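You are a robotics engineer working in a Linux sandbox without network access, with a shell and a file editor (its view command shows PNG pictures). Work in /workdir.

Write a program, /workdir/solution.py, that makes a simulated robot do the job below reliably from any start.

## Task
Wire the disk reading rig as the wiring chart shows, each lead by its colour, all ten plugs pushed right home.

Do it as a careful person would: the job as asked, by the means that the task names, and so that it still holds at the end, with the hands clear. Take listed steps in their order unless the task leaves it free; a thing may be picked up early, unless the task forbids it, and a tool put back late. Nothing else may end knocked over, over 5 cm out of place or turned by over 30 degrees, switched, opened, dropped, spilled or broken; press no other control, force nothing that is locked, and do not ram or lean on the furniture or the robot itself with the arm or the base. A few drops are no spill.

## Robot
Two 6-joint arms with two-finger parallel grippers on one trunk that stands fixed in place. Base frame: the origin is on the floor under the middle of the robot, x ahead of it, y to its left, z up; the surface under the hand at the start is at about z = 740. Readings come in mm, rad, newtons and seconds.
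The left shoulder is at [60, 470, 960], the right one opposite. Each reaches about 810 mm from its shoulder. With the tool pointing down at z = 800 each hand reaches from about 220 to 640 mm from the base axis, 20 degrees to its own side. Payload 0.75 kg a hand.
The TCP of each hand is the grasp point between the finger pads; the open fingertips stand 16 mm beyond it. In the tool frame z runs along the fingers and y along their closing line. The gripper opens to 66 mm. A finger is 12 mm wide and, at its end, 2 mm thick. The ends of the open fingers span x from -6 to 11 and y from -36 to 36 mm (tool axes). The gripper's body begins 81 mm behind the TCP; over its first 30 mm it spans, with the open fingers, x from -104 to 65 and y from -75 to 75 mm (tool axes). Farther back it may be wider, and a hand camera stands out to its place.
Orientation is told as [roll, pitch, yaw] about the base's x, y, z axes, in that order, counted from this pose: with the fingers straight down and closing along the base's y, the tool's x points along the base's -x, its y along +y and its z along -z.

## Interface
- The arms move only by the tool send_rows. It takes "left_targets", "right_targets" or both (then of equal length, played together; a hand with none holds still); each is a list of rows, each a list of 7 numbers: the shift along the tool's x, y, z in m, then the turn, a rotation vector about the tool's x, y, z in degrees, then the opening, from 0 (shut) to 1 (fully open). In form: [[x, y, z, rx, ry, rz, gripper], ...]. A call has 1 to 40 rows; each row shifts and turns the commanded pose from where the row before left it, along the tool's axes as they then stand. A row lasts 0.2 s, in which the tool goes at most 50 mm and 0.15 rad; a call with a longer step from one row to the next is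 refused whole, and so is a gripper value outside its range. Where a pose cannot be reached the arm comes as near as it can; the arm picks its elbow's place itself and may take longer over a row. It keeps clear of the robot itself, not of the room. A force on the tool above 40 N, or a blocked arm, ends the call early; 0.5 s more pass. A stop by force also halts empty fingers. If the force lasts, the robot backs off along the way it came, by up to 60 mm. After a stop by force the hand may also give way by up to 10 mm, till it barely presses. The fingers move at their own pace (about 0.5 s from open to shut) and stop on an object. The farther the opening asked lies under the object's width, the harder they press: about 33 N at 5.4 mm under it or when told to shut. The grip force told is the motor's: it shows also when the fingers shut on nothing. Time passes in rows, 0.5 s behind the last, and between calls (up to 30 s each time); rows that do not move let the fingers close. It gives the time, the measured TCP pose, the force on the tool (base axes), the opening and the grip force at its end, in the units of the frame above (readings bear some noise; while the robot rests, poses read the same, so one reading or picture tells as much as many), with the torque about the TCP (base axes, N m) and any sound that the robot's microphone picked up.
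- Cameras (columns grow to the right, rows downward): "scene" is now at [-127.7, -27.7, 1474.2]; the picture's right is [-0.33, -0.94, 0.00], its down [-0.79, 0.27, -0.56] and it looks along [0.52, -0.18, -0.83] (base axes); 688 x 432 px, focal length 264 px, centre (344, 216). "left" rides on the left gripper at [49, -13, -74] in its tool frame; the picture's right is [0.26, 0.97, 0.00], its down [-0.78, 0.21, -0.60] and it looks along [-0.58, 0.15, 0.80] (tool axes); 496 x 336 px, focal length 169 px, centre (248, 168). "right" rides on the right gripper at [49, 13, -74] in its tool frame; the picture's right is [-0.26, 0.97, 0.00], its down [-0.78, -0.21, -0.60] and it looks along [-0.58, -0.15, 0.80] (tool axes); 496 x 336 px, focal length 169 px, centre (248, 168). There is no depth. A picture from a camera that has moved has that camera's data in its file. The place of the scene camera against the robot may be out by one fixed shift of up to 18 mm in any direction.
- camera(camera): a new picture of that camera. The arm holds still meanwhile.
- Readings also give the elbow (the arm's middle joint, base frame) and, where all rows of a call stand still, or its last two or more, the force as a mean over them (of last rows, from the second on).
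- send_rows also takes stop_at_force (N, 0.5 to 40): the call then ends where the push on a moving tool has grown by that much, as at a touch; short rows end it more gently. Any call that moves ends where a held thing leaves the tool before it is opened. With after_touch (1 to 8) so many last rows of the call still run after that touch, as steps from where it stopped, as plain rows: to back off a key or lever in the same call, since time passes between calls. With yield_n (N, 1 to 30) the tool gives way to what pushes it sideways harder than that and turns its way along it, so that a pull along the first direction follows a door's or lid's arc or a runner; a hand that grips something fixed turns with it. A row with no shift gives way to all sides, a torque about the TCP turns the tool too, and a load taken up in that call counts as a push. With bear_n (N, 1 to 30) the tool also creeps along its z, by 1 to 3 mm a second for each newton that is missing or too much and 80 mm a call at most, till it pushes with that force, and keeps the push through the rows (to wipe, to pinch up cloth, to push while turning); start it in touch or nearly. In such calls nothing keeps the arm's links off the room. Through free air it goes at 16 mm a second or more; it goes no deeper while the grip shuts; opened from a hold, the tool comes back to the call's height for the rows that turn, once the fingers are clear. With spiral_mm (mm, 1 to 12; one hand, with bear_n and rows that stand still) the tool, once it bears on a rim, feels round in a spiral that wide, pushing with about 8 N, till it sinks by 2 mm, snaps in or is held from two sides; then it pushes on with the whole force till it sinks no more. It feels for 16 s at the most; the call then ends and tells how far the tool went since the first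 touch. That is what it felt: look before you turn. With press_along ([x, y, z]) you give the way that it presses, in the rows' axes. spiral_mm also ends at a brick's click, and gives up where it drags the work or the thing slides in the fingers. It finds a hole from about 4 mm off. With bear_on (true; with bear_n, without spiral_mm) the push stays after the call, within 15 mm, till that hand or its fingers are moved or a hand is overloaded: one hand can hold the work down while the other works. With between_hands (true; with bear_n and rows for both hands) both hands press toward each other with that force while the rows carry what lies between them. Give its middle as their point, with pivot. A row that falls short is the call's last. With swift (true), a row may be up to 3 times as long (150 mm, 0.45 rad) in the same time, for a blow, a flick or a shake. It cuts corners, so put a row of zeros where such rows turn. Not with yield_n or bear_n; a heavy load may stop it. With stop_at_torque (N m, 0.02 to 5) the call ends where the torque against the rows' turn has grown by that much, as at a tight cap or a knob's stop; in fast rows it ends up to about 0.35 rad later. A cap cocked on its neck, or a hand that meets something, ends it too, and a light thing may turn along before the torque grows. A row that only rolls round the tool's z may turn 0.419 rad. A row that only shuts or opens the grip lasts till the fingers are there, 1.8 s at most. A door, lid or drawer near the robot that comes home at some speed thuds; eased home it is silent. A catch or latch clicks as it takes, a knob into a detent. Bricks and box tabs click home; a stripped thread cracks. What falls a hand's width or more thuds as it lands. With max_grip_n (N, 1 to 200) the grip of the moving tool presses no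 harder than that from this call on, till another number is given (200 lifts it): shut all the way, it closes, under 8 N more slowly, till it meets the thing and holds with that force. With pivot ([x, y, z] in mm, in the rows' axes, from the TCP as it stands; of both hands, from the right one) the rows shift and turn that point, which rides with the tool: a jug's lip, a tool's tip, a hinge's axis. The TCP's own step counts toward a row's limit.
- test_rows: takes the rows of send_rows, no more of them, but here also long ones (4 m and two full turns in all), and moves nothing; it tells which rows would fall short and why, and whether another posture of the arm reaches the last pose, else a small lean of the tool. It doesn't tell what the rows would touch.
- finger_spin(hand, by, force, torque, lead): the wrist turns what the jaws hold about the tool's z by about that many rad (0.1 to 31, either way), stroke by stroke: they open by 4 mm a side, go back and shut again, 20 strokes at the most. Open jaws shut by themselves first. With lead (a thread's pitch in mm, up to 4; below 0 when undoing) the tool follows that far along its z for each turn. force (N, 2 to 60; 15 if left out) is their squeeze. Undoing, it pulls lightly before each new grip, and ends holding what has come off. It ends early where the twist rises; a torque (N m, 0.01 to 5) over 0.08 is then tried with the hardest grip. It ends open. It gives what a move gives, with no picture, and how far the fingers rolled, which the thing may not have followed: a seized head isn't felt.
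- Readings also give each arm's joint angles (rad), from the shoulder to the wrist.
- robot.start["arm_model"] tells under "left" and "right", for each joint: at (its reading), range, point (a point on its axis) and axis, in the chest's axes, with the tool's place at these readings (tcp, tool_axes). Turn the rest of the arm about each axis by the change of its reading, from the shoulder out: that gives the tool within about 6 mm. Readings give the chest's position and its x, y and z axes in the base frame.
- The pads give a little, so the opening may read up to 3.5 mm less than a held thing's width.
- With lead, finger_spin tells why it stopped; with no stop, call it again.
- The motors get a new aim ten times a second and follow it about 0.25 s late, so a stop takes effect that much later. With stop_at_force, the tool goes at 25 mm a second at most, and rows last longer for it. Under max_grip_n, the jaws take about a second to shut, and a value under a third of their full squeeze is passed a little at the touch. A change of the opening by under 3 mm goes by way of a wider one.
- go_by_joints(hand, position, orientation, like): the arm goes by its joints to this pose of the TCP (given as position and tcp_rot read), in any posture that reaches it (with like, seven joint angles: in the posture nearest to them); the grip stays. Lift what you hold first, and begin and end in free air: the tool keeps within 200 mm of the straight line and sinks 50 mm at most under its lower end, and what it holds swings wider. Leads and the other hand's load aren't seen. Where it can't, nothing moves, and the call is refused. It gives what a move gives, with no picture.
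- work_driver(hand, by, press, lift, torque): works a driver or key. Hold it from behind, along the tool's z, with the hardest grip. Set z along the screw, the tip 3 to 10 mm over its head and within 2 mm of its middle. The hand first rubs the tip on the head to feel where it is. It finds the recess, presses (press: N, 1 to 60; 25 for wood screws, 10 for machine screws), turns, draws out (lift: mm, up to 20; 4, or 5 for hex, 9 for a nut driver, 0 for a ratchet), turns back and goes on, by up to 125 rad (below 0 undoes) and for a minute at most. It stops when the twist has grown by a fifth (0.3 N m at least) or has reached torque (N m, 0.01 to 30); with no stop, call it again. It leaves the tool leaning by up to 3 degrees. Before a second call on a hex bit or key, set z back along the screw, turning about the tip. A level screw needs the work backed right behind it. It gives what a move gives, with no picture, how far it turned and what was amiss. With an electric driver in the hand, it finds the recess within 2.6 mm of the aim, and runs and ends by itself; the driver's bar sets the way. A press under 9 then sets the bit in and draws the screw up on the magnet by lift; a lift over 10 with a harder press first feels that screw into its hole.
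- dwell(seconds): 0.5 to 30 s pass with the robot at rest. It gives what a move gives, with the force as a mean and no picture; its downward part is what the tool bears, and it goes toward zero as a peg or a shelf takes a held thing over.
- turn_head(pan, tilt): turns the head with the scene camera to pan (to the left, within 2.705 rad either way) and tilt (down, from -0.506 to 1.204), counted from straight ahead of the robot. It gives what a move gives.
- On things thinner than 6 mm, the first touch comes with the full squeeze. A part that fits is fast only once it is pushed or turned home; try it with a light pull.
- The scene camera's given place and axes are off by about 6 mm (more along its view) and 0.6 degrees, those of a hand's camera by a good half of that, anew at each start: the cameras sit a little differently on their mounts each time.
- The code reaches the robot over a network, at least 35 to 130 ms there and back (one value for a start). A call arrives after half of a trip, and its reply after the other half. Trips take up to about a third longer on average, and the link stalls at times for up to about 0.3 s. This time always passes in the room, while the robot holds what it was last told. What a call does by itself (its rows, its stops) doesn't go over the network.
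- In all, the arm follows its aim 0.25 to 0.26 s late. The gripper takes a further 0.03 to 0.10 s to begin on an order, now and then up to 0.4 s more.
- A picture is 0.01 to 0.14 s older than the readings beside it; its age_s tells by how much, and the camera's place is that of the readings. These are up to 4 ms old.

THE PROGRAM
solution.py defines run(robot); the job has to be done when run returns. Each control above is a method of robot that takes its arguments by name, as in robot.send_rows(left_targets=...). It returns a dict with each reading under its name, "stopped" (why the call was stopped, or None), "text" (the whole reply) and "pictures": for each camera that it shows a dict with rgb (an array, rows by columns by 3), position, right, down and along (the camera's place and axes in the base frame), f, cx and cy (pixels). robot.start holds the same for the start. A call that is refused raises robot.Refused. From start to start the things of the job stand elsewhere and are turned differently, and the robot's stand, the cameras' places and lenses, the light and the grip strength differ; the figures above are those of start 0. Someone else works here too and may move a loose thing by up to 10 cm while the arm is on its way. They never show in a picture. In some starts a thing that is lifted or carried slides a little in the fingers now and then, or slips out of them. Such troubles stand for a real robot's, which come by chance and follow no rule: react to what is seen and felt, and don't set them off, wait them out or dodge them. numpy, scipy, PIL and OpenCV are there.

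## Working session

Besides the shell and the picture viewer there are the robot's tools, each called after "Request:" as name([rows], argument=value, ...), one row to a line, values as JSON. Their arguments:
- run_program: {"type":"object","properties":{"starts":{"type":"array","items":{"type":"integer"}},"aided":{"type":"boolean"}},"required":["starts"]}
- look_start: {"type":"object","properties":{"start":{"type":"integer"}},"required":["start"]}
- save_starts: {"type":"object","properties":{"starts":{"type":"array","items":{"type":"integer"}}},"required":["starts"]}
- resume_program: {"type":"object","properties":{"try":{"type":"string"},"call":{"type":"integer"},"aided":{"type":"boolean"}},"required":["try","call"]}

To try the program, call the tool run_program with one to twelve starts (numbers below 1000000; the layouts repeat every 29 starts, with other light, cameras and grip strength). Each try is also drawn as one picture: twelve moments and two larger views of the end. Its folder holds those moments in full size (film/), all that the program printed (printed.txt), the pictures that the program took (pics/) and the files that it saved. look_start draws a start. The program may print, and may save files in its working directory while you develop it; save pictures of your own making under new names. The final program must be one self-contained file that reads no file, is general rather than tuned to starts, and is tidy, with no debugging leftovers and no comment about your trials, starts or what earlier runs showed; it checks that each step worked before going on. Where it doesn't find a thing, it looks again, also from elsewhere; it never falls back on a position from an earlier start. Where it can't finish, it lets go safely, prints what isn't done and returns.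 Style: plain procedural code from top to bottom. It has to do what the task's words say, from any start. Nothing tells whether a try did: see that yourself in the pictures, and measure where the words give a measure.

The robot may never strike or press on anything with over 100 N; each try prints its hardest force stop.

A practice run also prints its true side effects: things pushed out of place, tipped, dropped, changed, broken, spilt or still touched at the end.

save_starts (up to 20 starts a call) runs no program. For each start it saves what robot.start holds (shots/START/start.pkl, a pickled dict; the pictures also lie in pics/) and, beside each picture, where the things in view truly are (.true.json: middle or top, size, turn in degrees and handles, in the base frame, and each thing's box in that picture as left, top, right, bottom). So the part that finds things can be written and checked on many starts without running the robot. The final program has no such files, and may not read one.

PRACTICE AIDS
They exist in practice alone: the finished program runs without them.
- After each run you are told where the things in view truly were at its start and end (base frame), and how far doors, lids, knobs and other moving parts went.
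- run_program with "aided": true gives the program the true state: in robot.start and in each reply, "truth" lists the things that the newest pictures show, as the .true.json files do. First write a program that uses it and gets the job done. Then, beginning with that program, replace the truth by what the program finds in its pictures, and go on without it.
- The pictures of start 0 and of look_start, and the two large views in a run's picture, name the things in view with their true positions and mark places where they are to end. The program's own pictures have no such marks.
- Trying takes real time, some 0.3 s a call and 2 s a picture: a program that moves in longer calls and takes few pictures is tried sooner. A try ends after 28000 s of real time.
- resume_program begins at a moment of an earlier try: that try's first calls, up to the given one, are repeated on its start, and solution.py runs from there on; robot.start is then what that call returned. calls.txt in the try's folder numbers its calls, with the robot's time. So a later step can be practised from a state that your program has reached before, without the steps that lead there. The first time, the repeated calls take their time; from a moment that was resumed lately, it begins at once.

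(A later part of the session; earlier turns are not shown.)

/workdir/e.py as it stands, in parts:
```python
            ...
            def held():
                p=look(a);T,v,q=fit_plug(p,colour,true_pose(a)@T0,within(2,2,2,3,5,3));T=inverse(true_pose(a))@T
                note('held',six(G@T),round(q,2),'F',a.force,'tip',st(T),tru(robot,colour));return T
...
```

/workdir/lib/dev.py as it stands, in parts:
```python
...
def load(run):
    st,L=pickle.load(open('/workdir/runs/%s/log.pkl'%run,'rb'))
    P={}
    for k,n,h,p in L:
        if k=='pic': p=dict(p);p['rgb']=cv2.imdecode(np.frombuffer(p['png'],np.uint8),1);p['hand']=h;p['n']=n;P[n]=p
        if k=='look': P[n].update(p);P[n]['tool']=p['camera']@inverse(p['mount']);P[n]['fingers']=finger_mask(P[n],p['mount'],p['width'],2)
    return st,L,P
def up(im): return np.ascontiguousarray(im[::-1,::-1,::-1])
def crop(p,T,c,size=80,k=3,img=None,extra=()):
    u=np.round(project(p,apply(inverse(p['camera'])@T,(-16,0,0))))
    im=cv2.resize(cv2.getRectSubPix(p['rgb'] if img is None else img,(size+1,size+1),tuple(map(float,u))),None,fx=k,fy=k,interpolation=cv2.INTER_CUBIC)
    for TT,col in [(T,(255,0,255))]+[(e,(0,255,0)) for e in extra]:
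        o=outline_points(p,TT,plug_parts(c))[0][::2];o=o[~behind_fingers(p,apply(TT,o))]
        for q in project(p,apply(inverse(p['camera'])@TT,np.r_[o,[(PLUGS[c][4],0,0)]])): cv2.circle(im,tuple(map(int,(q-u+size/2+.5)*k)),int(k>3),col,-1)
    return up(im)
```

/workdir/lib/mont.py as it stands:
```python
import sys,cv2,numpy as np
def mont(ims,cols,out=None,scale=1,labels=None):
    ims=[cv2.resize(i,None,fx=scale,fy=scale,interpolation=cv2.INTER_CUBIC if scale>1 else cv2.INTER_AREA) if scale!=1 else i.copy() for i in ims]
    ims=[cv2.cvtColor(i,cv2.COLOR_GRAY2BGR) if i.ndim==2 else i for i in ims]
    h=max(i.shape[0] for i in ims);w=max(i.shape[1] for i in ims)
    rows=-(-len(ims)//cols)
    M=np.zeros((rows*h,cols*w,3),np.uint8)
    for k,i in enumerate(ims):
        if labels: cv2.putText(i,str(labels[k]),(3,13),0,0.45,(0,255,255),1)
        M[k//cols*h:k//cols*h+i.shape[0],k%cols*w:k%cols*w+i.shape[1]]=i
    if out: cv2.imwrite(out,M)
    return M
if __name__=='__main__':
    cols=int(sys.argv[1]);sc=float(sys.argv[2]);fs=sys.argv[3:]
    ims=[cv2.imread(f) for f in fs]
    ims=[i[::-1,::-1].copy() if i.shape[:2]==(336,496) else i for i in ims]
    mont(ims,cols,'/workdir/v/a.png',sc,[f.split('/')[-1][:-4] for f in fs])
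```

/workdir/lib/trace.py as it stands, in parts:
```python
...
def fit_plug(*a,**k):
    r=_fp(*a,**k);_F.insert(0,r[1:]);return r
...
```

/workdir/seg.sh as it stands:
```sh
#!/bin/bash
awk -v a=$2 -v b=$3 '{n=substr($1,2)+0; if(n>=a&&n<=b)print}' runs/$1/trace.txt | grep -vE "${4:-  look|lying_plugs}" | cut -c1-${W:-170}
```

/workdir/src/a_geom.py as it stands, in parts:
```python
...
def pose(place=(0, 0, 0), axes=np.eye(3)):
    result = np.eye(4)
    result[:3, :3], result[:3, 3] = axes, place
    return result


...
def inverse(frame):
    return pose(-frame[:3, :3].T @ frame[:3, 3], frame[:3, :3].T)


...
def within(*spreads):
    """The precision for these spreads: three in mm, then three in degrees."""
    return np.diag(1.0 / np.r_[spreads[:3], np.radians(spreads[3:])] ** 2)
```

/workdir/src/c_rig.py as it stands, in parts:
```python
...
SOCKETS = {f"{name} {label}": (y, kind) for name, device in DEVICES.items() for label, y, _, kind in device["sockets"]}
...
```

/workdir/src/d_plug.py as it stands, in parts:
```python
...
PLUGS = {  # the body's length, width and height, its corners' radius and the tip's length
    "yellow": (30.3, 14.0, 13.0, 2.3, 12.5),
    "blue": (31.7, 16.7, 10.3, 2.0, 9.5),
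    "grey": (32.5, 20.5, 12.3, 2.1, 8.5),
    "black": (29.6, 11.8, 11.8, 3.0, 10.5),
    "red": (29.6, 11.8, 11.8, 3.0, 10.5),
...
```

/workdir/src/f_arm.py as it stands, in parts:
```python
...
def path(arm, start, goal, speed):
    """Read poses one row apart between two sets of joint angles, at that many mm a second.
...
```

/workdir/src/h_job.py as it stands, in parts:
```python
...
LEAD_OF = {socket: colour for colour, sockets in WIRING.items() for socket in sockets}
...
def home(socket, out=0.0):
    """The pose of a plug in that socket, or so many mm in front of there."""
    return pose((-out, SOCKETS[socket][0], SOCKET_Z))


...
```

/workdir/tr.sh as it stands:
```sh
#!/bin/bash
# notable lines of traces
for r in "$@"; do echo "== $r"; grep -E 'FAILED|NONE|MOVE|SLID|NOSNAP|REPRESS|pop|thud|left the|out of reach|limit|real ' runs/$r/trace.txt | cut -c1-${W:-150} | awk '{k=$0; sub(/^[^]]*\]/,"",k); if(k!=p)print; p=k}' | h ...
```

View /workdir/runs/011_start11/film.png

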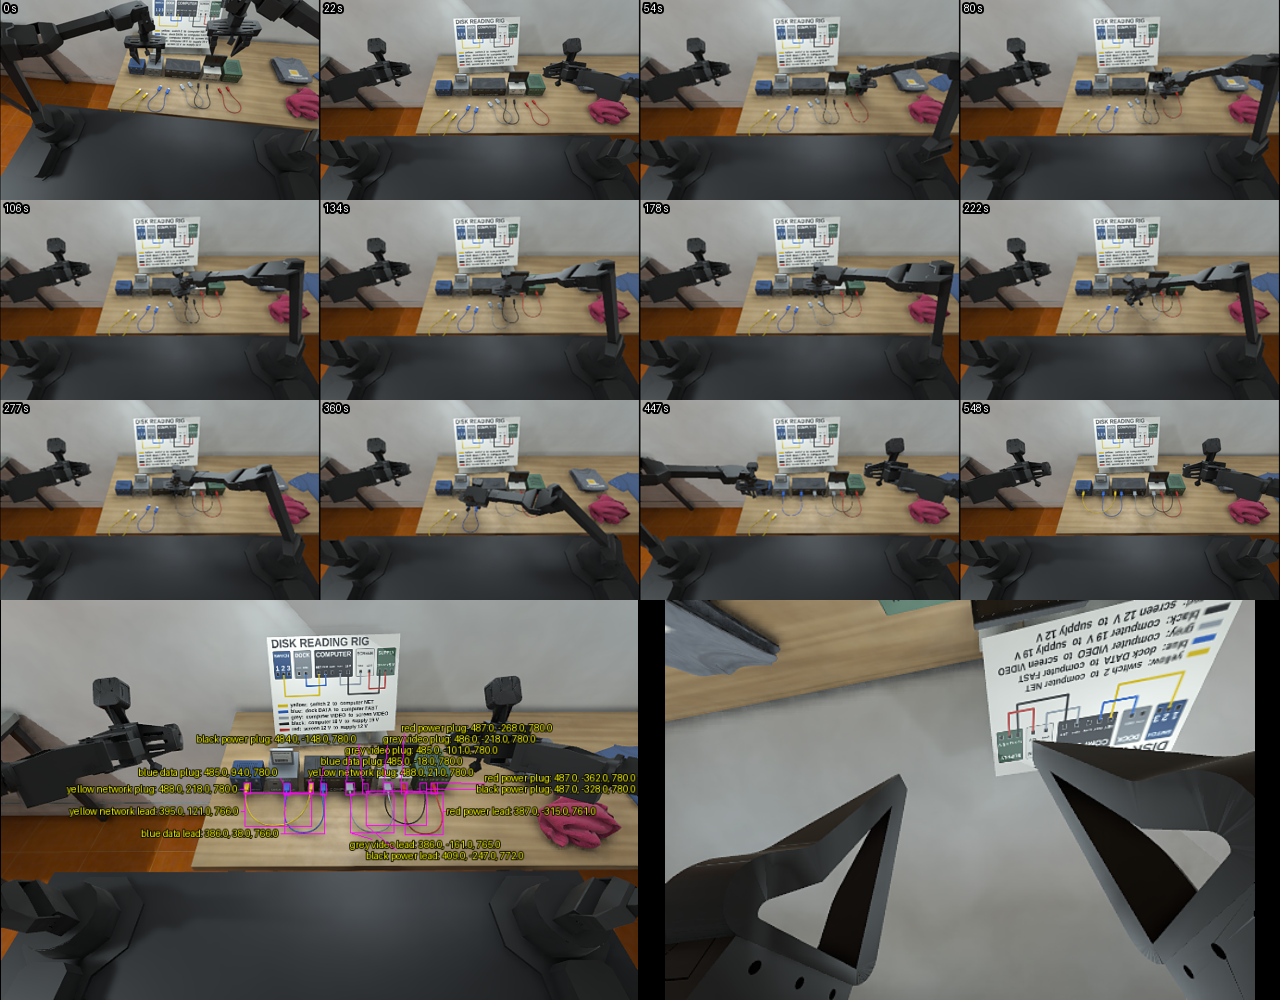

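```bash
cd /workdir && cat > t.py <<'EOF'
exec(open('lib/dev.py').read())
st,L,P=load('011_start11')
ims=[]
S='computer 19 V'
for n in sorted(P):
    p=P[n]
    if n<96 or 'camera' not in p: continue
    c=p['camera'][:3,3]
    if abs(c[1]-SOCKETS[S][0])>130: continue
    o=[]
    for out in (0,3):
        T,v,f=fit_plug(p,'black',home(S,out),within(3,.7,.5,1,1.5,2));o.append((T,v,f))
    if o[0][1]>0.8: print(n,c.round(),[(round(T[0,3],1),round(f,2)) for T,v,f in o])
    if n in (96,351,353,349): ims.append(crop(p,o[0][0],'black',60,6))
cv2.imwrite('v/a.png',np.hstack(ims))
EOF
python3 t.py
```

```text
96 [-115.  -72.  145.] [(np.float64(0.7), np.float64(0.83)), (np.float64(0.4), np.float64(0.85))]
120 [-168.  -22.  195.] [(np.float64(0.9), np.float64(0.77)), (np.float64(-0.4), np.float64(0.7))]
144 [-120. -141.  145.] [(np.float64(-2.3), np.float64(0.47)), (np.float64(-2.3), np.float64(0.45))]
148 [-165.  -20.  197.] [(np.float64(-0.6), np.float64(0.58)), (np.float64(-2.0), np.float64(0.6))]
150 [-168.  -28.  196.] [(np.float64(-0.2), np.float64(0.61)), (np.float64(-1.6), np.float64(0.57))]
153 [-137.  -55.   98.] [(np.float64(0.6), np.float64(0.47)), (np.float64(-0.0), np.float64(0.45))]
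169 [-154.  -54.  115.] [(np.float64(0.2), np.float64(0.61)), (np.float64(-0.8), np.float64(0.5))]
174 [-170.  -27.  197.] [(np.float64(-0.4), np.float64(0.66)), (np.float64(-1.6), np.float64(0.64))]
177 [-144.  -62.  100.] [(np.float64(0.7), np.float64(0.51)), (np.float64(0.2), np.float64(0.53))]
193 [-110.  -26.  152.] [(np.float64(-1.8), np.float64(0.9)), (np.float64(-1.9), np.float64(0.94))]
347 [-186. -179.  185.] [(np.float64(-0.6), np.float64(0.76)), (np.float64(-1.1), np.float64(0.73))]
349 [-169.  -27.  194.] [(np.float64(-1.1), np.float64(0.61)), (np.float64(-1.7), np.float64(0.67))]
351 [-169.  -73.  195.] [(np.float64(-0.5), np.float64(0.86)), (np.float64(-2.7), np.float64(0.82))]
```

View /workdir/v/a.png

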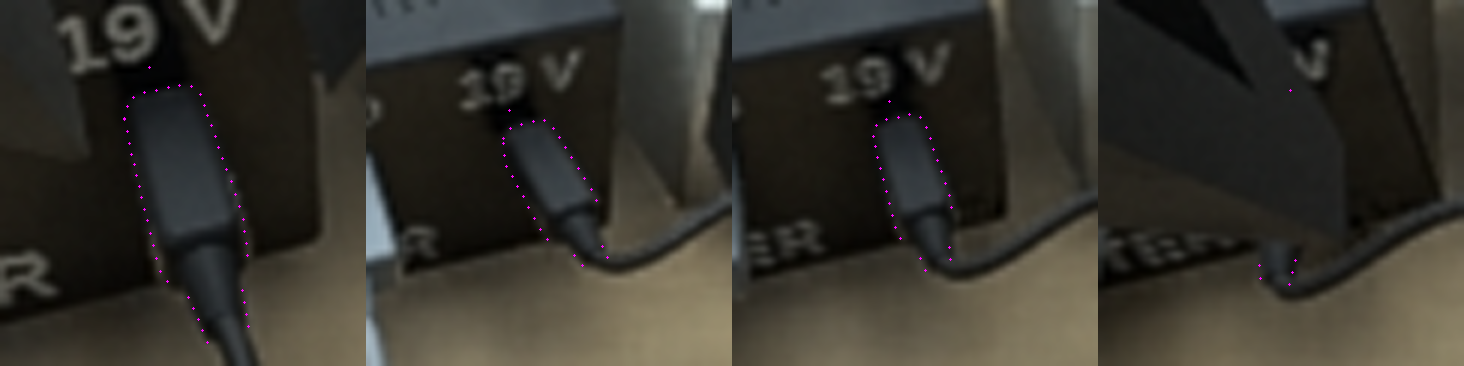

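```bash
cd /workdir && N=30 ./tr.sh 011_start9 011_start16 011_start13; N=60 ./tr.sh 011_start18 | tail -n +32; cat > tq.py <<'EOF'
import re,sys,glob,numpy as np
sys.path.insert(0,'lib')
import cv2
R=[]
for r in sys.argv[1:]:
  for f in glob.glob('runs/%s*/trace.txt'%r):
    for l in open(f):
        m=re.search(r'\[(\d+) .*push (.*) from \[(.*?)\] to \[(.*?)\] \[(.*?)\]',l)
        if m:
            a,b,F=[np.array(m.group(k).split(),float) for k in (3,4,5)]
            if a[0]<1.5: R.append((f[5:-10],int(m.group(1)),m.group(2),a,b,F,'NOSNAP' not in l))
np.set_printoptions(precision=1,suppress=True)
ok=np.array([r[6] for r in R]);A=np.array([r[3] for r in R]);B=np.array([r[4] for r in R])
print(len(R),ok.sum(),'from',A[ok].mean(0),A[ok].std(0),'to',B[ok].mean(0),B[ok].std(0))
for s in sorted({r[2] for r in R}):
    k=np.array([r[2]==s for r in R]);print(s,k.sum(),(k&~ok).sum(),A[k&ok].mean(0),B[k&ok].mean(0),B[k&ok].std(0))
for r in R:
    if not r[6]: print(*r[:6])
EOF
python3 tq.py 010 011
```

```text
== 011_start9
[104 151s] choose_grip NONE
[104 151s] choose_move grey MOVE [-40.8 25.7 -20.1] L tilt 20 back 15 [-70. 10.7 0. ]
[122 182s] choose_grip NONE
[122 182s] choose_move grey MOVE [-66.1 4.8 -18.6] L tilt 20 back 15 [-90. -10.2 0. ]
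[139 209s] choose_grip NONE
[139 209s] choose_move grey MOVE [-78.1 -19.3 -29.9] L tilt 20 back 15 [-70. -49.3 0. ]
[247 373s] plug_in dock DATA FAILED
[287 428s] choose_move blue MOVE [-94.2 151.7 45.6] L tilt 20 back 51 [-70. 121.7 45. ]
[401 580s] real 851 cpu 94
== 011_start16
[145 221s] check_hold [-7.2 0.1 2.4 -0.1 -3.8 0.3] SLID [6.7 6.9 6.8 6.7 3.3 8.4]
[145 221s] plug_in computer VIDEO FAILED
[171 261s] check_hold [-3.2 -0.2 0.4 -0.2 -0.8 -0.5] SLID [7.7 8.5 6.8 8.3 6.6 8. ]
[174 281s] push computer VIDEO from [-0.9 1.2 -0.1] to [-4.7 -1.3 -2.5] [-6.7 1.5 -2.3] 19.80 NOSNAP
[208 342s] push computer FAST from [-0. -0.1 1.3] to [-7.7 1.9 4.2] [-16.1 5.2 4.6] 16.00 NOSNAP
[216 368s] push computer FAST from [-0.8 0.8 1.7] to [-7.5 6.3 -1.1] [-16.8 -10.8 -1. ] 16.00 NOSNAP
[224 394s] push computer FAST from [-2. -1.2 -2.6] to [-6.8 0.9 -8.6] [-18.8 -1.9 4.1] 16.00 NOSNAP
[225 396s] plug_in computer FAST FAILED
[252 444s] push computer FAST from [-1.6 0.9 -0.7] to [-7.6 2.2 -3. ] [-18.2 -1.5 4.5] 16.00 NOSNAP
[367 609s] real 902 cpu 76
== 011_start13
[18 35s] choose_move black MOVE [ -33. -186.2 -5.6] R tilt 20 back 15 [ -70. -171.2 0. ]
[284 417s] real 618 cpu 68
[541 843s] real 1335 cpu 152
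103 88 from [-1.4 -0.  -0.4] [0.5 0.5 0.8] to [ 0.8 -0.2 -0.8] [0.9 0.4 0.7]
computer 19 V 11 2 [-1.8  0.2 -0.7] [ 0.3 -0.  -1.1] [2.1 0.2 1.5]
computer FAST 15 6 [-1.3 -0.3 -0.1] [ 0.8 -0.6 -1.3] [0.7 0.4 0.6]
computer NET 9 0 [-1.4 -0.1 -0.8] [ 1.1 -0.2 -1.3] [0.5 0.3 0.6]
computer VIDEO 10 2 [-1.2 -0.3 -0.1] [ 0.7 -0.3 -0.8] [0.6 0.7 0.5]
dock DATA 10 1 [-1.5 -0.1 -0.2] [ 0.9 -0.4 -1. ] [0.3 0.3 0.4]
screen 12 V 9 0 [-1.5 -0.2 -0.6] [ 1.1  0.  -0.7] [0.4 0.3 0.3]
screen VIDEO 13 4 [-1.4  0.1  0.1] [ 0.8  0.1 -0.2] [0.5 0.2 0.4]
supply 12 V 9 0 [-1.2  0.3 -0.5] [ 0.6  0.  -0.3] [0.6 0.3 0.4]
supply 19 V 8 0 [-1.6  0.1 -0.6] [ 1.3  0.  -0.8] [0.5 0.2 0.4]
switch 2 9 0 [-1.4 -0.  -0.6] [ 0.8 -0.2 -0.9] [0.6 0.3 0.3]
010_start18 178 computer 19 V [-0.6 -0.8 -0.7] [-7.8  7.  -8.2] [-22.8 -11.7  -2.3]
010_start18 330 screen VIDEO [-1.5  0.7 -0.8] [-6.7  2.9 -3.2] [-11.9  -7.7  -1.5]
010_start9 242 screen VIDEO [-2.3  0.9 -0.4] [-7.5  2.6 -5.5] [-4.4  1.4  1.1]
010_start9 304 dock DATA [-1.4 -0.7  0.3] [-6.8  1.4  9.8] [-12.3   0.9  -5.5]
011_start18 183 computer 19 V [-1.7 -0.2 -1.6] [-5.2  4.2 -7.3] [-24.2 -16.8  -1.4]
011_start18 409 screen VIDEO [-2.2  0.4 -0.4] [-6.9  9.7 -1.4] [-9.6  7.7  4.4]
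011_start16 174 computer VIDEO [-0.9  1.2 -0.1] [-4.7 -1.3 -2.5] [-6.7  1.5 -2.3]
011_start16 208 computer FAST [-0.  -0.1  1.3] [-7.7  1.9  4.2] [-16.1   5.2   4.6]
011_start16 216 computer FAST [-0.8  0.8  1.7] [-7.5  6.3 -1.1] [-16.8 -10.8  -1. ]
011_start16 224 computer FAST [-2.  -1.2 -2.6] [-6.8  0.9 -8.6] [-18.8  -1.9   4.1]
011_start16 252 computer FAST [-1.6  0.9 -0.7] [-7.6  2.2 -3. ] [-18.2  -1.5   4.5]
011_start11 212 computer FAST [-1.5  0.2  0.6] [-7.3  2.1 -2.9] [-5.3 10.2  1.9]
011_start11 220 computer FAST [-0.5 -0.2  1.4] [-5.1  4.9  0.2] [-2.2 12.9 -0.8]
011_start17 124 screen VIDEO [-1.7  0.1  0. ] [-6.5  1.3  4.7] [-13.8  -0.5   1.2]
011_start17 177 computer VIDEO [-1.9 -0.3 -0.5] [-2.6  0.2 -3.7] [-1.7 -2.4  1.6]
```

```bash
cd /workdir && cat >> tq.py <<'EOF'
im=np.full((400,1200,3),255,np.uint8)
for j,keys in enumerate((('FAST','DATA'),('VIDEO',),(' V','NET','switch'))):
    for t in range(-3,4):
        cv2.line(im,(j*400+200+60*t,20),(j*400+200+60*t,380),(200-120*(t==0),)*3);cv2.line(im,(j*400+20,200+60*t),(j*400+380,200+60*t),(200-120*(t==0),)*3)
    for r in R:
        if any(r[2].endswith(k) or r[2].startswith(k) for k in keys): cv2.circle(im,(int(j*400+200+60*r[3][1]),int(200-60*r[3][2])),4,(0,160,0) if r[6] else (0,0,255),-1)
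cv2.imwrite('v/a.png',im)
EOF
python3 tq.py 009 010 011 >/dev/null; W=200 ./seg.sh 011_start16 195 226 lying; W=200 ./seg.sh 011_start16 244 262 lying
```

```text
[195 309s]   look R [-60.4 59.6 23.4 -0.8 -21. -6.2] jump [-0.1 0.1 0. 0.1 0.1 0.1]
[196 311s] settle  [0.4 1.3 4.6] -> [0.2 0.5 0.9]
[197 312s] grip blue [-0.1 0. -0.9 0. 0. 0. ] width 16.00 (1.00, 0.76) q [ 1.2 -0.5 0.9]
[203 319s]   look R [-40.3 47.4 57.3 0.2 -21.3 -0.2] jump [ 0.1 0.2 -0.2 0. -0.2 0. ]
[203 319s] check_hold [ 0.7 -0.6 -0.2 -0.2 0.6 -0.5]  [9.4 9.5 9.6 9.5 9.2 6.7]
[207 324s] settle  [0.8 1.8 1.3] -> [ 1.5 -0. 1.5]
[208 342s]   REPLY the right tool went since the first touch: [0.4, -1.5, -2.6]
[208 342s] push computer FAST from [-0. -0.1 1.3] to [-7.7 1.9 4.2] [-16.1 5.2 4.6] 16.00 NOSNAP
[212 346s]   look R [-38.8 46.3 59. 0.5 -21.7 0.3] jump [ 0. -0.2 0.1 -0. -0.1 -0. ]
[212 346s] check_hold [ 0.4 -0.2 -0.3 -0.1 0.5 0.1]  [8.9 9.1 9.4 8.9 8.9 8.8]
[215 350s] settle  [ 0.6 -1.4 0.5] -> [0.7 0.7 0.2]
[216 368s]   REPLY the right tool went since the first touch: [0.7, -0.2, -0.2]
[216 368s] push computer FAST from [-0.8 0.8 1.7] to [-7.5 6.3 -1.1] [-16.8 -10.8 -1. ] 16.00 NOSNAP
[220 372s]   look R [-38.2 46.6 58.2 0.7 -22.4 -0.2] jump [ 0.1 0.1 -0.1 0. 0.1 -0. ]
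[220 372s] check_hold [ 0.2 -0.1 -0.2 -0.2 0.1 -0.1]  [9.5 9.6 9.6 9.7 8.8 9.8]
[223 376s] settle  [2.1 2.1 1.6] -> [-0.5 -1.1 -0.7]
[224 394s]   REPLY the right tool went since the first touch: [0.6, -0.4, -0.6]
[224 394s] push computer FAST from [-2. -1.2 -2.6] to [-6.8 0.9 -8.6] [-18.8 -1.9 4.1] 16.00 NOSNAP
[225 396s] plug_in computer FAST FAILED
[244 419s] grip blue [-0.2 0. -0.3 0. -0.4 0. ] width 16.00 (1.00, 0.79) q [ 1.3 -0.5 0.9]
[249 425s]   look R [-40.6 47.3 57.3 0.2 -20.9 -0.3] jump [-0.1 0.1 0.1 0.1 -0.2 -0. ]
[249 425s] check_hold [ 0.4 -0.4 0.1 -0.3 0.2 -0.2]  [9.5 9.4 9.5 9.4 8.9 6.7]
[251 427s] settle  [-0.1 0.9 -0.3] -> [-0.1 0.9 -0.3]
[252 444s]   REPLY the right tool went since the first touch: [1.0, -0.4, -1.2]
[252 444s] push computer FAST from [-1.6 0.9 -0.7] to [-7.6 2.2 -3. ] [-18.2 -1.5 4.5] 16.00 NOSNAP
[256 449s]   look R [-38.2 46.7 62.5 1. -21.4 -0.4] jump [ 0.2 -0.1 -0.3 0.1 0. 0. ]
[256 449s] check_hold [-0.4 -0.2 1.5 0.1 -1.6 -1. ]  [9.4 9.9 9.9 9.8 8.2 5.8]
[259 452s] settle  [0.5 0.6 2. ] -> [ 0.2 -0.4 -0.6]
[260 466s]   REPLY the right tool went since the first touch: [9.2, -1.7, 1.6] | heard: snap | stopped in row 2 (right hand): sank
[260 466s] push computer FAST from [-1.3 -0.4 0.8] to [ 1.7 -1.2 -1.3] [2.1 2.7 0.9] 16.00 
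[260 466s] plug_in computer FAST OKTraceback (most recent call last):
  File "/workdir/tq.py", line 13, in <module>
    ok=np.array([r[6] for r in R]);A=np.array([r[3] for r in R]);B=np.array([r[4] for r in R])
                                     ~~~~~~~~^^^^^^^^^^^^^^^^^^^
ValueError: setting an array element with a sequence. The requested array has an inhomogeneous shape after 1 dimensions. The detected shape was (140,) + inhomogeneous part.
```

View /workdir/v/a.png

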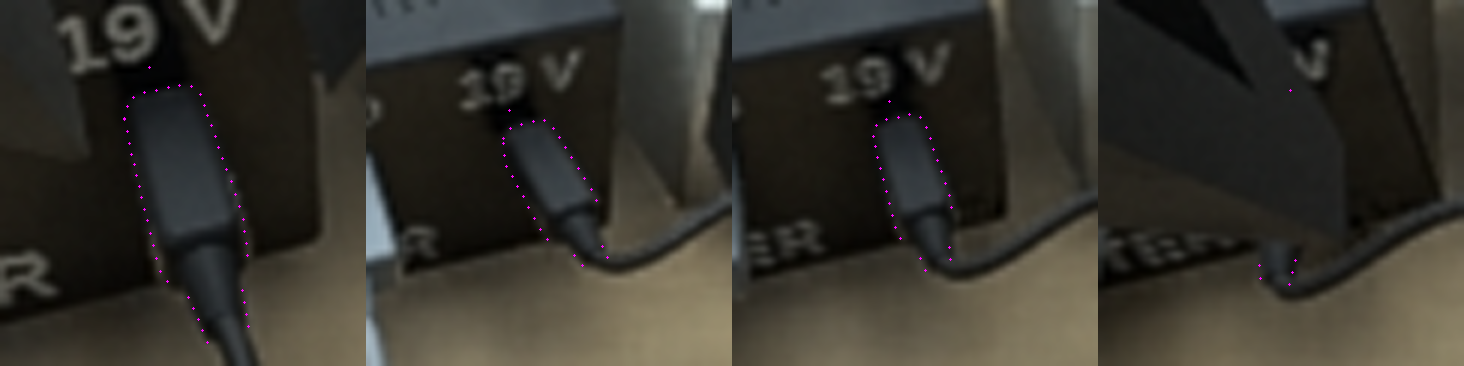

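```bash
cd /workdir && python3 tq.py 010 011 >/dev/null; cat > t3.py <<'EOF'
exec(open('lib/dev.py').read())
rows=[];E=[]
for f in sum([sorted(glob.glob('runs/%s*'%r)) for r in sys.argv[1:]],[]):
    st,L=pickle.load(open(f+'/log.pkl','rb'))
    S={n:p for k,n,h,p in L if k=='send'};last=0
    RP={n:p for k,n,h,p in L if k=='send_rows'}
    for k,n,n0,p in L:
        if k=='f:check_hold': last=n
        if k=='f:push' and n-last<9:
            (arm,held,s),r=p;tip=PLUGS[LEAD_OF[s]][4]
            tr=[(inverse(home(s))@S[m]['true']@held@pose((tip,0,0)))[:3,3] for m in range(last-2,n) if m in S]
            if tr[-1][0]>1.5: continue
            ok='snap' in str(RP[n].get('heard'));dt=RP[n]['time_s']-RP[n-1]['time_s']
            rows.append((len(tr),ok,dt,LEAD_OF[s] in('blue','grey'),arm=='left'));E.append(tr[:4])
            if not ok or dt>7: print(f[5:],n,arm[0],s,ok,'%.0f'%dt,*[t.round(1) for t in tr[1:]])
R=np.array(rows,float);E=np.array(E)
for flat in (0,1):
  for k in (4,5,6):
    m=(R[:,0]==k)&(R[:,3]==flat);print(flat,k,m.sum(),'fail',(R[m,1]==0).sum(),'slow',((R[m,1]==1)&(R[m,2]>7)).sum())
for l in (0,1): print(E[R[:,4]==l].mean(0).ravel(),E[R[:,4]==l].std(0).ravel(),sep='\n')
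EOF
python3 t3.py 010 011
```

```text
010_start1 235 l computer NET True 8 [-11.2   0.8  -0.5] [-6.1  0.3 -0.6] [-1.9 -0.5 -1.1]
010_start18 178 r computer 19 V False 6 [-9.2 -0.4 -0.3] [-5.3 -0.7 -2.1] [-0.4 -1.5  0.3] [-0.6 -0.8 -0.7]
010_start18 330 r screen VIDEO False 17 [-12.   -0.6  -1.9] [-4.9  0.1 -1.2] [-1.5  0.7 -0.8]
010_start9 152 l computer VIDEO True 7 [-10.6   0.4  -0.1] [-4.3 -0.1 -0. ] [-0.8 -0.5 -0. ]
010_start9 242 r screen VIDEO False 17 [-11.4   0.    2.3] [-4.3  0.4  0.8] [-2.3  0.9 -0.4]
010_start9 304 l dock DATA False 18 [-9.4  1.4 -1.5] [-4.9 -1.3 -0.8] [-1.1 -2.9  0.1] [-2.   2.  -2.2] [-1.4 -0.7  0.3]
011_start11 212 r computer FAST False 18 [-9.4  0.3  2.7] [-4.2  1.   0.3] [-1.5  0.2  0.6]
011_start11 220 r computer FAST False 12 [-9.1 -1.6  3.9] [-4.3 -0.6  2.2] [-0.5 -0.2  1.4]
011_start11 282 l dock DATA True 15 [-10.6  -0.4   0.2] [-4.7 -0.1  0.3] [-1.5 -0.2  0.4]
011_start11 332 l computer NET True 10 [-11.8   0.   -0.9] [-5.7 -0.  -0.9] [-1.2 -0.1 -0.8]
011_start16 174 r computer VIDEO False 17 [-12.9   0.1   0.3] [-5.   0.3  0.2] [-0.9  1.2 -0.1]
011_start16 208 r computer FAST False 18 [-9.6 -0.4  2.5] [-4.4  1.4  1.2] [-0.7  1.9  1.1] [-3.2 -1.5 -3.6] [-0.  -0.1  1.3]
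011_start16 216 r computer FAST False 18 [-7.4 -0.9  4. ] [-3.6 -2.   2.9] [-0.9 -1.4  1.9] [-0.8  0.8  1.7]
011_start16 224 r computer FAST False 18 [-6.5 -1.4  3.6] [-3.1 -0.3  0.8] [ 0.6  2.2 -0.3] [-2.  -1.2 -2.6]
011_start16 252 r computer FAST False 17 [-10.2  -0.3   0.5] [-5.4 -0.2 -0.4] [-1.6  0.9 -0.7]
011_start16 260 r computer FAST True 14 [-8.3 -0.8  8.2] [-3.7  0.6  3.3] [-1.   0.6  3.4] [-1.3 -0.4  0.8]
011_start16 338 l computer NET True 8 [-12.    0.8  -1. ] [-5.6  0.7 -1.6] [-1.6  0.5 -0.9]
011_start17 124 r screen VIDEO False 18 [-12.3   0.8   3.1] [-5.2  0.9 -0.1] [-0.9  1.6  0.3] [-2.  -1.3 -2.1] [-1.7  0.1  0. ]
011_start17 177 r computer VIDEO False 6 [-11.1   0.1   0.5] [-5.5 -0.  -0.3] [-1.9 -0.3 -0.5]
011_start17 296 l computer NET True 7 [-9.6  1.1  0.2] [-4.4  0.4 -1.3] [-0.9 -0.2 -0.9]
011_start18 183 r computer 19 V False 4 [-10.5   0.   -0.1] [-4.8  0.3 -1.2] [-1.7 -0.2 -1.6]
011_start18 409 r screen VIDEO False 17 [-9.9  1.8  0.7] [-4.4  1.2  0.3] [-2.2  0.4 -0.4]
011_start9 372 l computer NET True 8 [-10.4   1.3  -0.3] [-4.2 -0.  -0.9] [-1.3 -0.5 -0.3]
0 4 54 fail 1 slow 5
0 5 1 fail 1 slow 0
0 6 0 fail 0 slow 0
1 4 40 fail 8 slow 2
1 5 3 fail 2 slow 1
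1 6 5 fail 3 slow 0
[-21.29   0.14   1.69 -10.2   -0.18   0.81  -4.93   0.07  -0.18  -1.45   0.18  -0.21]
[1.33 1.36 2.34 1.17 0.86 2.03 0.61 0.7  1.23 0.61 0.71 0.99]
[-21.25   0.28   0.74 -10.12   0.23   0.    -4.97  -0.13  -0.76  -1.33  -0.27  -0.46]
[0.94 1.12 1.33 0.76 0.71 1.   0.67 0.68 0.57 0.54 0.66 0.68]
```

View /workdir/v/a.png

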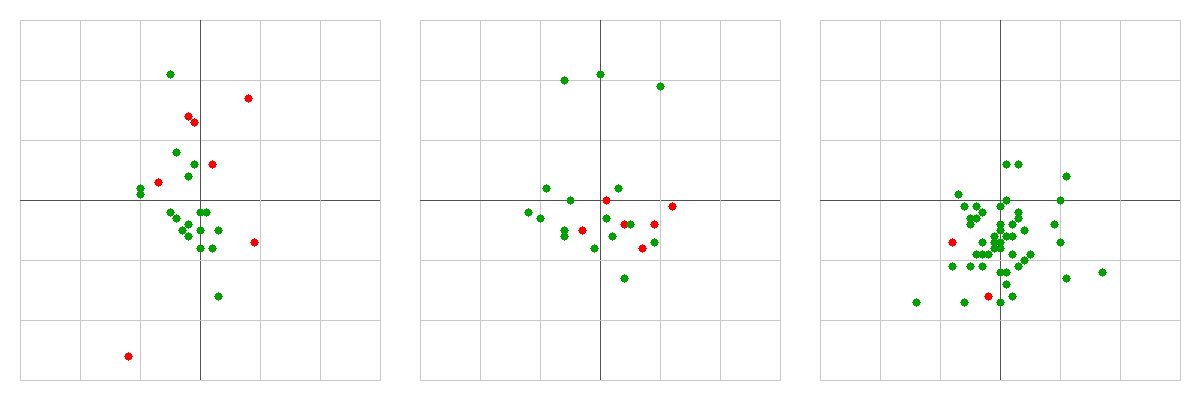

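```bash
cd /workdir && cat > th.py <<'EOF'
exec(open('lib/dev.py').read())
D=[]
for f in sum([sorted(glob.glob('runs/%s*'%r)) for r in sys.argv[1:]],[]):
    st,L,P=load(f[5:])
    for k,n,n0,p in L:
        if k=='f:in_socket' and p[1] is not None:
            pic=P[p[0][0]];s=p[0][1]
            if pic['camera'][2,3]>172: continue
            xs=[fit_plug(pic,LEAD_OF[s],home(s,o),within(3,*w),(4,2.5,2,2))[0][0,3] for w in ((.7,.5,1,1.5,2),(.7,.3,1,1,2)) for o in (0,1.2,3)]
            D.append((f[5:],n,s,xs))
X=np.array([d[3] for d in D])
for s in LEAD_OF:
    m=np.array([d[2]==s for d in D]);print('%-15s'%s,m.sum(),X[m].mean(0),X[m].std(0))
print(X.mean(0),X.std(0))
for d in D:
    if abs(d[3][1]-np.median(X[:,1]))>1: print(d[:3],np.array(d[3]))
EOF
python3 th.py 010 011; W=150 ./seg.sh 011_start9 238 290 'lying|settle|look'
```

```text
screen 12 V     9 [0.73 0.67 0.56 0.6  0.56 0.49] [0.13 0.13 0.12 0.11 0.12 0.09]
supply 12 V     9 [0.82 0.79 0.69 0.83 0.81 0.75] [0.24 0.28 0.27 0.26 0.28 0.27]
computer 19 V   9 [1.17 1.06 0.76 1.23 1.07 0.79] [0.61 0.55 0.45 0.56 0.57 0.46]
supply 19 V     8 [0.63 0.57 0.48 0.56 0.52 0.47] [0.21 0.22 0.21 0.21 0.21 0.21]
computer VIDEO  9 [-0.16 -0.19 -0.24 -0.1  -0.12 -0.14] [0.57 0.58 0.57 0.63 0.63 0.62]
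screen VIDEO    8 [0.39 0.34 0.29 0.51 0.46 0.43] [0.57 0.57 0.57 0.5  0.47 0.47]
dock DATA       9 [0.7  0.67 0.62 0.64 0.62 0.59] [0.22 0.21 0.21 0.23 0.23 0.22]
computer FAST   9 [0.25 0.2  0.14 0.29 0.26 0.21] [0.35 0.36 0.36 0.37 0.38 0.38]
switch 2        9 [0.69 0.66 0.61 0.79 0.76 0.73] [0.14 0.15 0.16 0.16 0.17 0.16]
computer NET    9 [1.59 1.5  1.48 1.88 1.84 1.8 ] [0.43 0.43 0.42 0.38 0.37 0.42]
[0.68 0.63 0.54 0.73 0.68 0.62] [0.6  0.59 0.56 0.64 0.63 0.6 ]
('010_start18', 222, 'computer 19 V') [2.08 2.04 1.29 2.12 1.93 1.32]
('011_start13', 161, 'computer VIDEO') [-0.72 -0.75 -0.8  -0.7  -0.73 -0.75]
('011_start16', 263, 'computer FAST') [-0.5  -0.53 -0.58 -0.54 -0.57 -0.61]
('011_start16', 341, 'computer NET') [2.61 2.51 2.38 2.54 2.45 2.63]
('011_start17', 181, 'computer VIDEO') [-1.53 -1.57 -1.59 -1.61 -1.62 -1.63]
('011_start18', 283, 'computer 19 V') [2.32 1.94 1.62 2.28 2.13 1.73]
('011_start18', 515, 'computer NET') [1.97 1.87 1.85 2.15 2.1  2.05]
[242 365s] grip blue [-0.2 0. -1.1 0. 0.5 0. ] width 16.00 (1.00, 0.98) q [ 1.7 -0.5 0.9]
[247 373s] check_hold [ 0.5 0.2 2.8 -0. -15.3 0.6]  [8.1 9.4 8.8 9.7 8.7 6.9]
[247 373s] plug_in dock DATA FAILED
[251 381s] set_down
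[254 384s] in_socket dock DATA empty (0.00, 0.00)
[261 391s] survey blue 1 (([-100.6 148.5 48.1], pic261, cover 0, 0)) 
[261 391s] choose_grip blue L tilt 21 back 15 open 24 lift 4.6 [-100.6 148.5 48.1] dock DATA
[263 394s] in_socket dock DATA empty (1.00, 0.00)
[270 403s] grip blue [ 0.1 0. 0.4 0. -0.2 0. ] width 16.00 (1.00, 0.95) q [ 1.6 -0.5 1. ]
[275 411s] check_hold [ 0.6 0.1 2.8 0.2 -17.6 0.7]  [6.6 9.9 9.6 9.9 8. 6.4]
[275 411s] plug_in dock DATA FAILED
[279 419s] set_down
[282 422s] in_socket dock DATA empty (0.00, 0.00)
[287 428s] survey blue 1 (([-94.2 151.7 45.6], pic287, cover 0, 5)) 
[287 428s] choose_grip blue L tilt 21 back 15 open 30 lift 2.0 [-94.2 151.7 45.6] dock DATA
[287 428s] choose_move blue MOVE [-94.2 151.7 45.6] L tilt 20 back 51 [-70. 121.7 45. ]
[290 436s]   UNLOCATED L [-134.9 110.1 41.4 8.4 -18.7 50.8] jump [-0.1 -0.1 0.2 0. 0.1 0. ]
```

```bash
cd /workdir && cat > t.py <<'EOF'
exec(open('lib/dev.py').read())
st,L,P=load('011_start18')
ns=sorted(P);f=lambda n:max(m for m in ns if m<=n)
ims=[up(P[f(n)]['rgb']) for n in (58,63,114,189,253)]
st,L,P=load('011_start9');ims.append(up(P[247]['rgb']))
cv2.imwrite('v/a.png',np.vstack([np.hstack(ims[:3]),np.hstack(ims[3:])]))
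EOF
python3 t.py;  W=150 ./seg.sh 011_start18 48 145 'lying|settle|look|in_socket'
```

```text
[50 68s] survey red 1 (([-168. -140. 74.2], pic50, cover 0, 15)) 
[50 68s] choose_grip red R tilt 27 back 15 open 25 lift 2.0 [-168. -140. 74.2] screen 12 V
[57 79s]   UNLOCATED R [-175.3 -157. 20.5 16.6 -23.3 69.5] jump [-0. 0.1 0. -0.1 -0. 0. ]
[59 86s] grip red FAILED width 13.00 (1.00, 0.73) q [1.8 0.6 0.3]
[70 99s] survey red 1 (([-170.5 -137.8 78.9], pic70, cover 0, 15)) 
[70 99s] choose_grip red R tilt 27 back 15 open 19 lift 4.7 [-170.5 -137.8 78.9] screen 12 V
[79 119s] grip red FAILED width 12.80 (1.00, 0.84) q [1.8 0.7 0.4]
[90 132s] survey red 1 (([-172.8 -135.8 83.1], pic90, cover 0, 15)) 
[90 132s] choose_grip red R tilt 27 back 15 open 25 lift 2.0 [-172.8 -135.8 83.1] screen 12 V
[90 132s] choose_move red MOVE [-172.8 -135.8 83.1] R tilt 10 back 66 [-135. -165.8 83.1]
[93 141s]   UNLOCATED R [-183.6 -201.5 40.4 5.7 -9.1 68.7] jump [ 0.1 -0.1 -0.1 -0. -0.1 -0. ]
[95 142s]   UNLOCATED R [-185.9 -204. 18.4 5.8 -8.5 68.5] jump [ 0. -0. -0. -0. -0. -0.]
[96 144s] grip red [ 0.4 0.1 -1.1 -0.1 -0.2 0. ] width 2.30 (1.00, 0.99) q [1.8 0.1 0.6]
[99 147s] set_down
[104 154s] survey red 1 (([-146.9 -166.8 87.1], pic104, cover 0, 15)) 
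[104 154s] choose_grip red R tilt 27 back 15 open 25 lift 4.7 [-146.9 -166.8 87.1] screen 12 V
[111 165s]   UNLOCATED R [-148.9 -185.2 23.8 20.3 -21.9 84.1] jump [-0. 0.1 0. -0. -0. -0. ]
[115 175s] grip red FAILED width 12.70 (1.00, 0.89) q [1.7 0.7 0.5]
[120 182s] survey red 1 (([-148.7 -165.1 81.8], pic120, cover 0, 15)) 
[120 182s] choose_grip red R tilt 27 back 15 open 19 lift 4.7 [-148.7 -165.1 81.8] screen 12 V
[129 197s] grip red [-1. 0. -0.9 0. 0.2 0. ] width 11.00 (1.00, 0.97) q [1.8 0.7 0.4]
[134 206s] check_hold [-0.5 -0.5 1.1 0.1 -0.2 0.1]  [9. 8.9 8.7 8.9 8.7 8.8]
[137 214s]   REPLY the right tool went since the first touch: [6.0, 0.3, -0.3] | heard: snap | stopped in row 2 (right hand): sank
[137 214s] push screen 12 V from [-1.6 0. -0.8] to [ 1.8 -0.2 -0.9] [-4.3 -2.4 3.2] 11.00 
[137 214s] plug_in screen 12 V OK
[144 221s] survey black 2 (([-100.9 -80.7 19. ], pic142, cover 0, 0), ([ -82. -149.4 5.7], pic144, cover 0, 15)) 
[144 221s] choose_grip black R tilt 27 back 15 open 25 lift 2.0 [ -82. -149.4 5.7] supply 19 V
```

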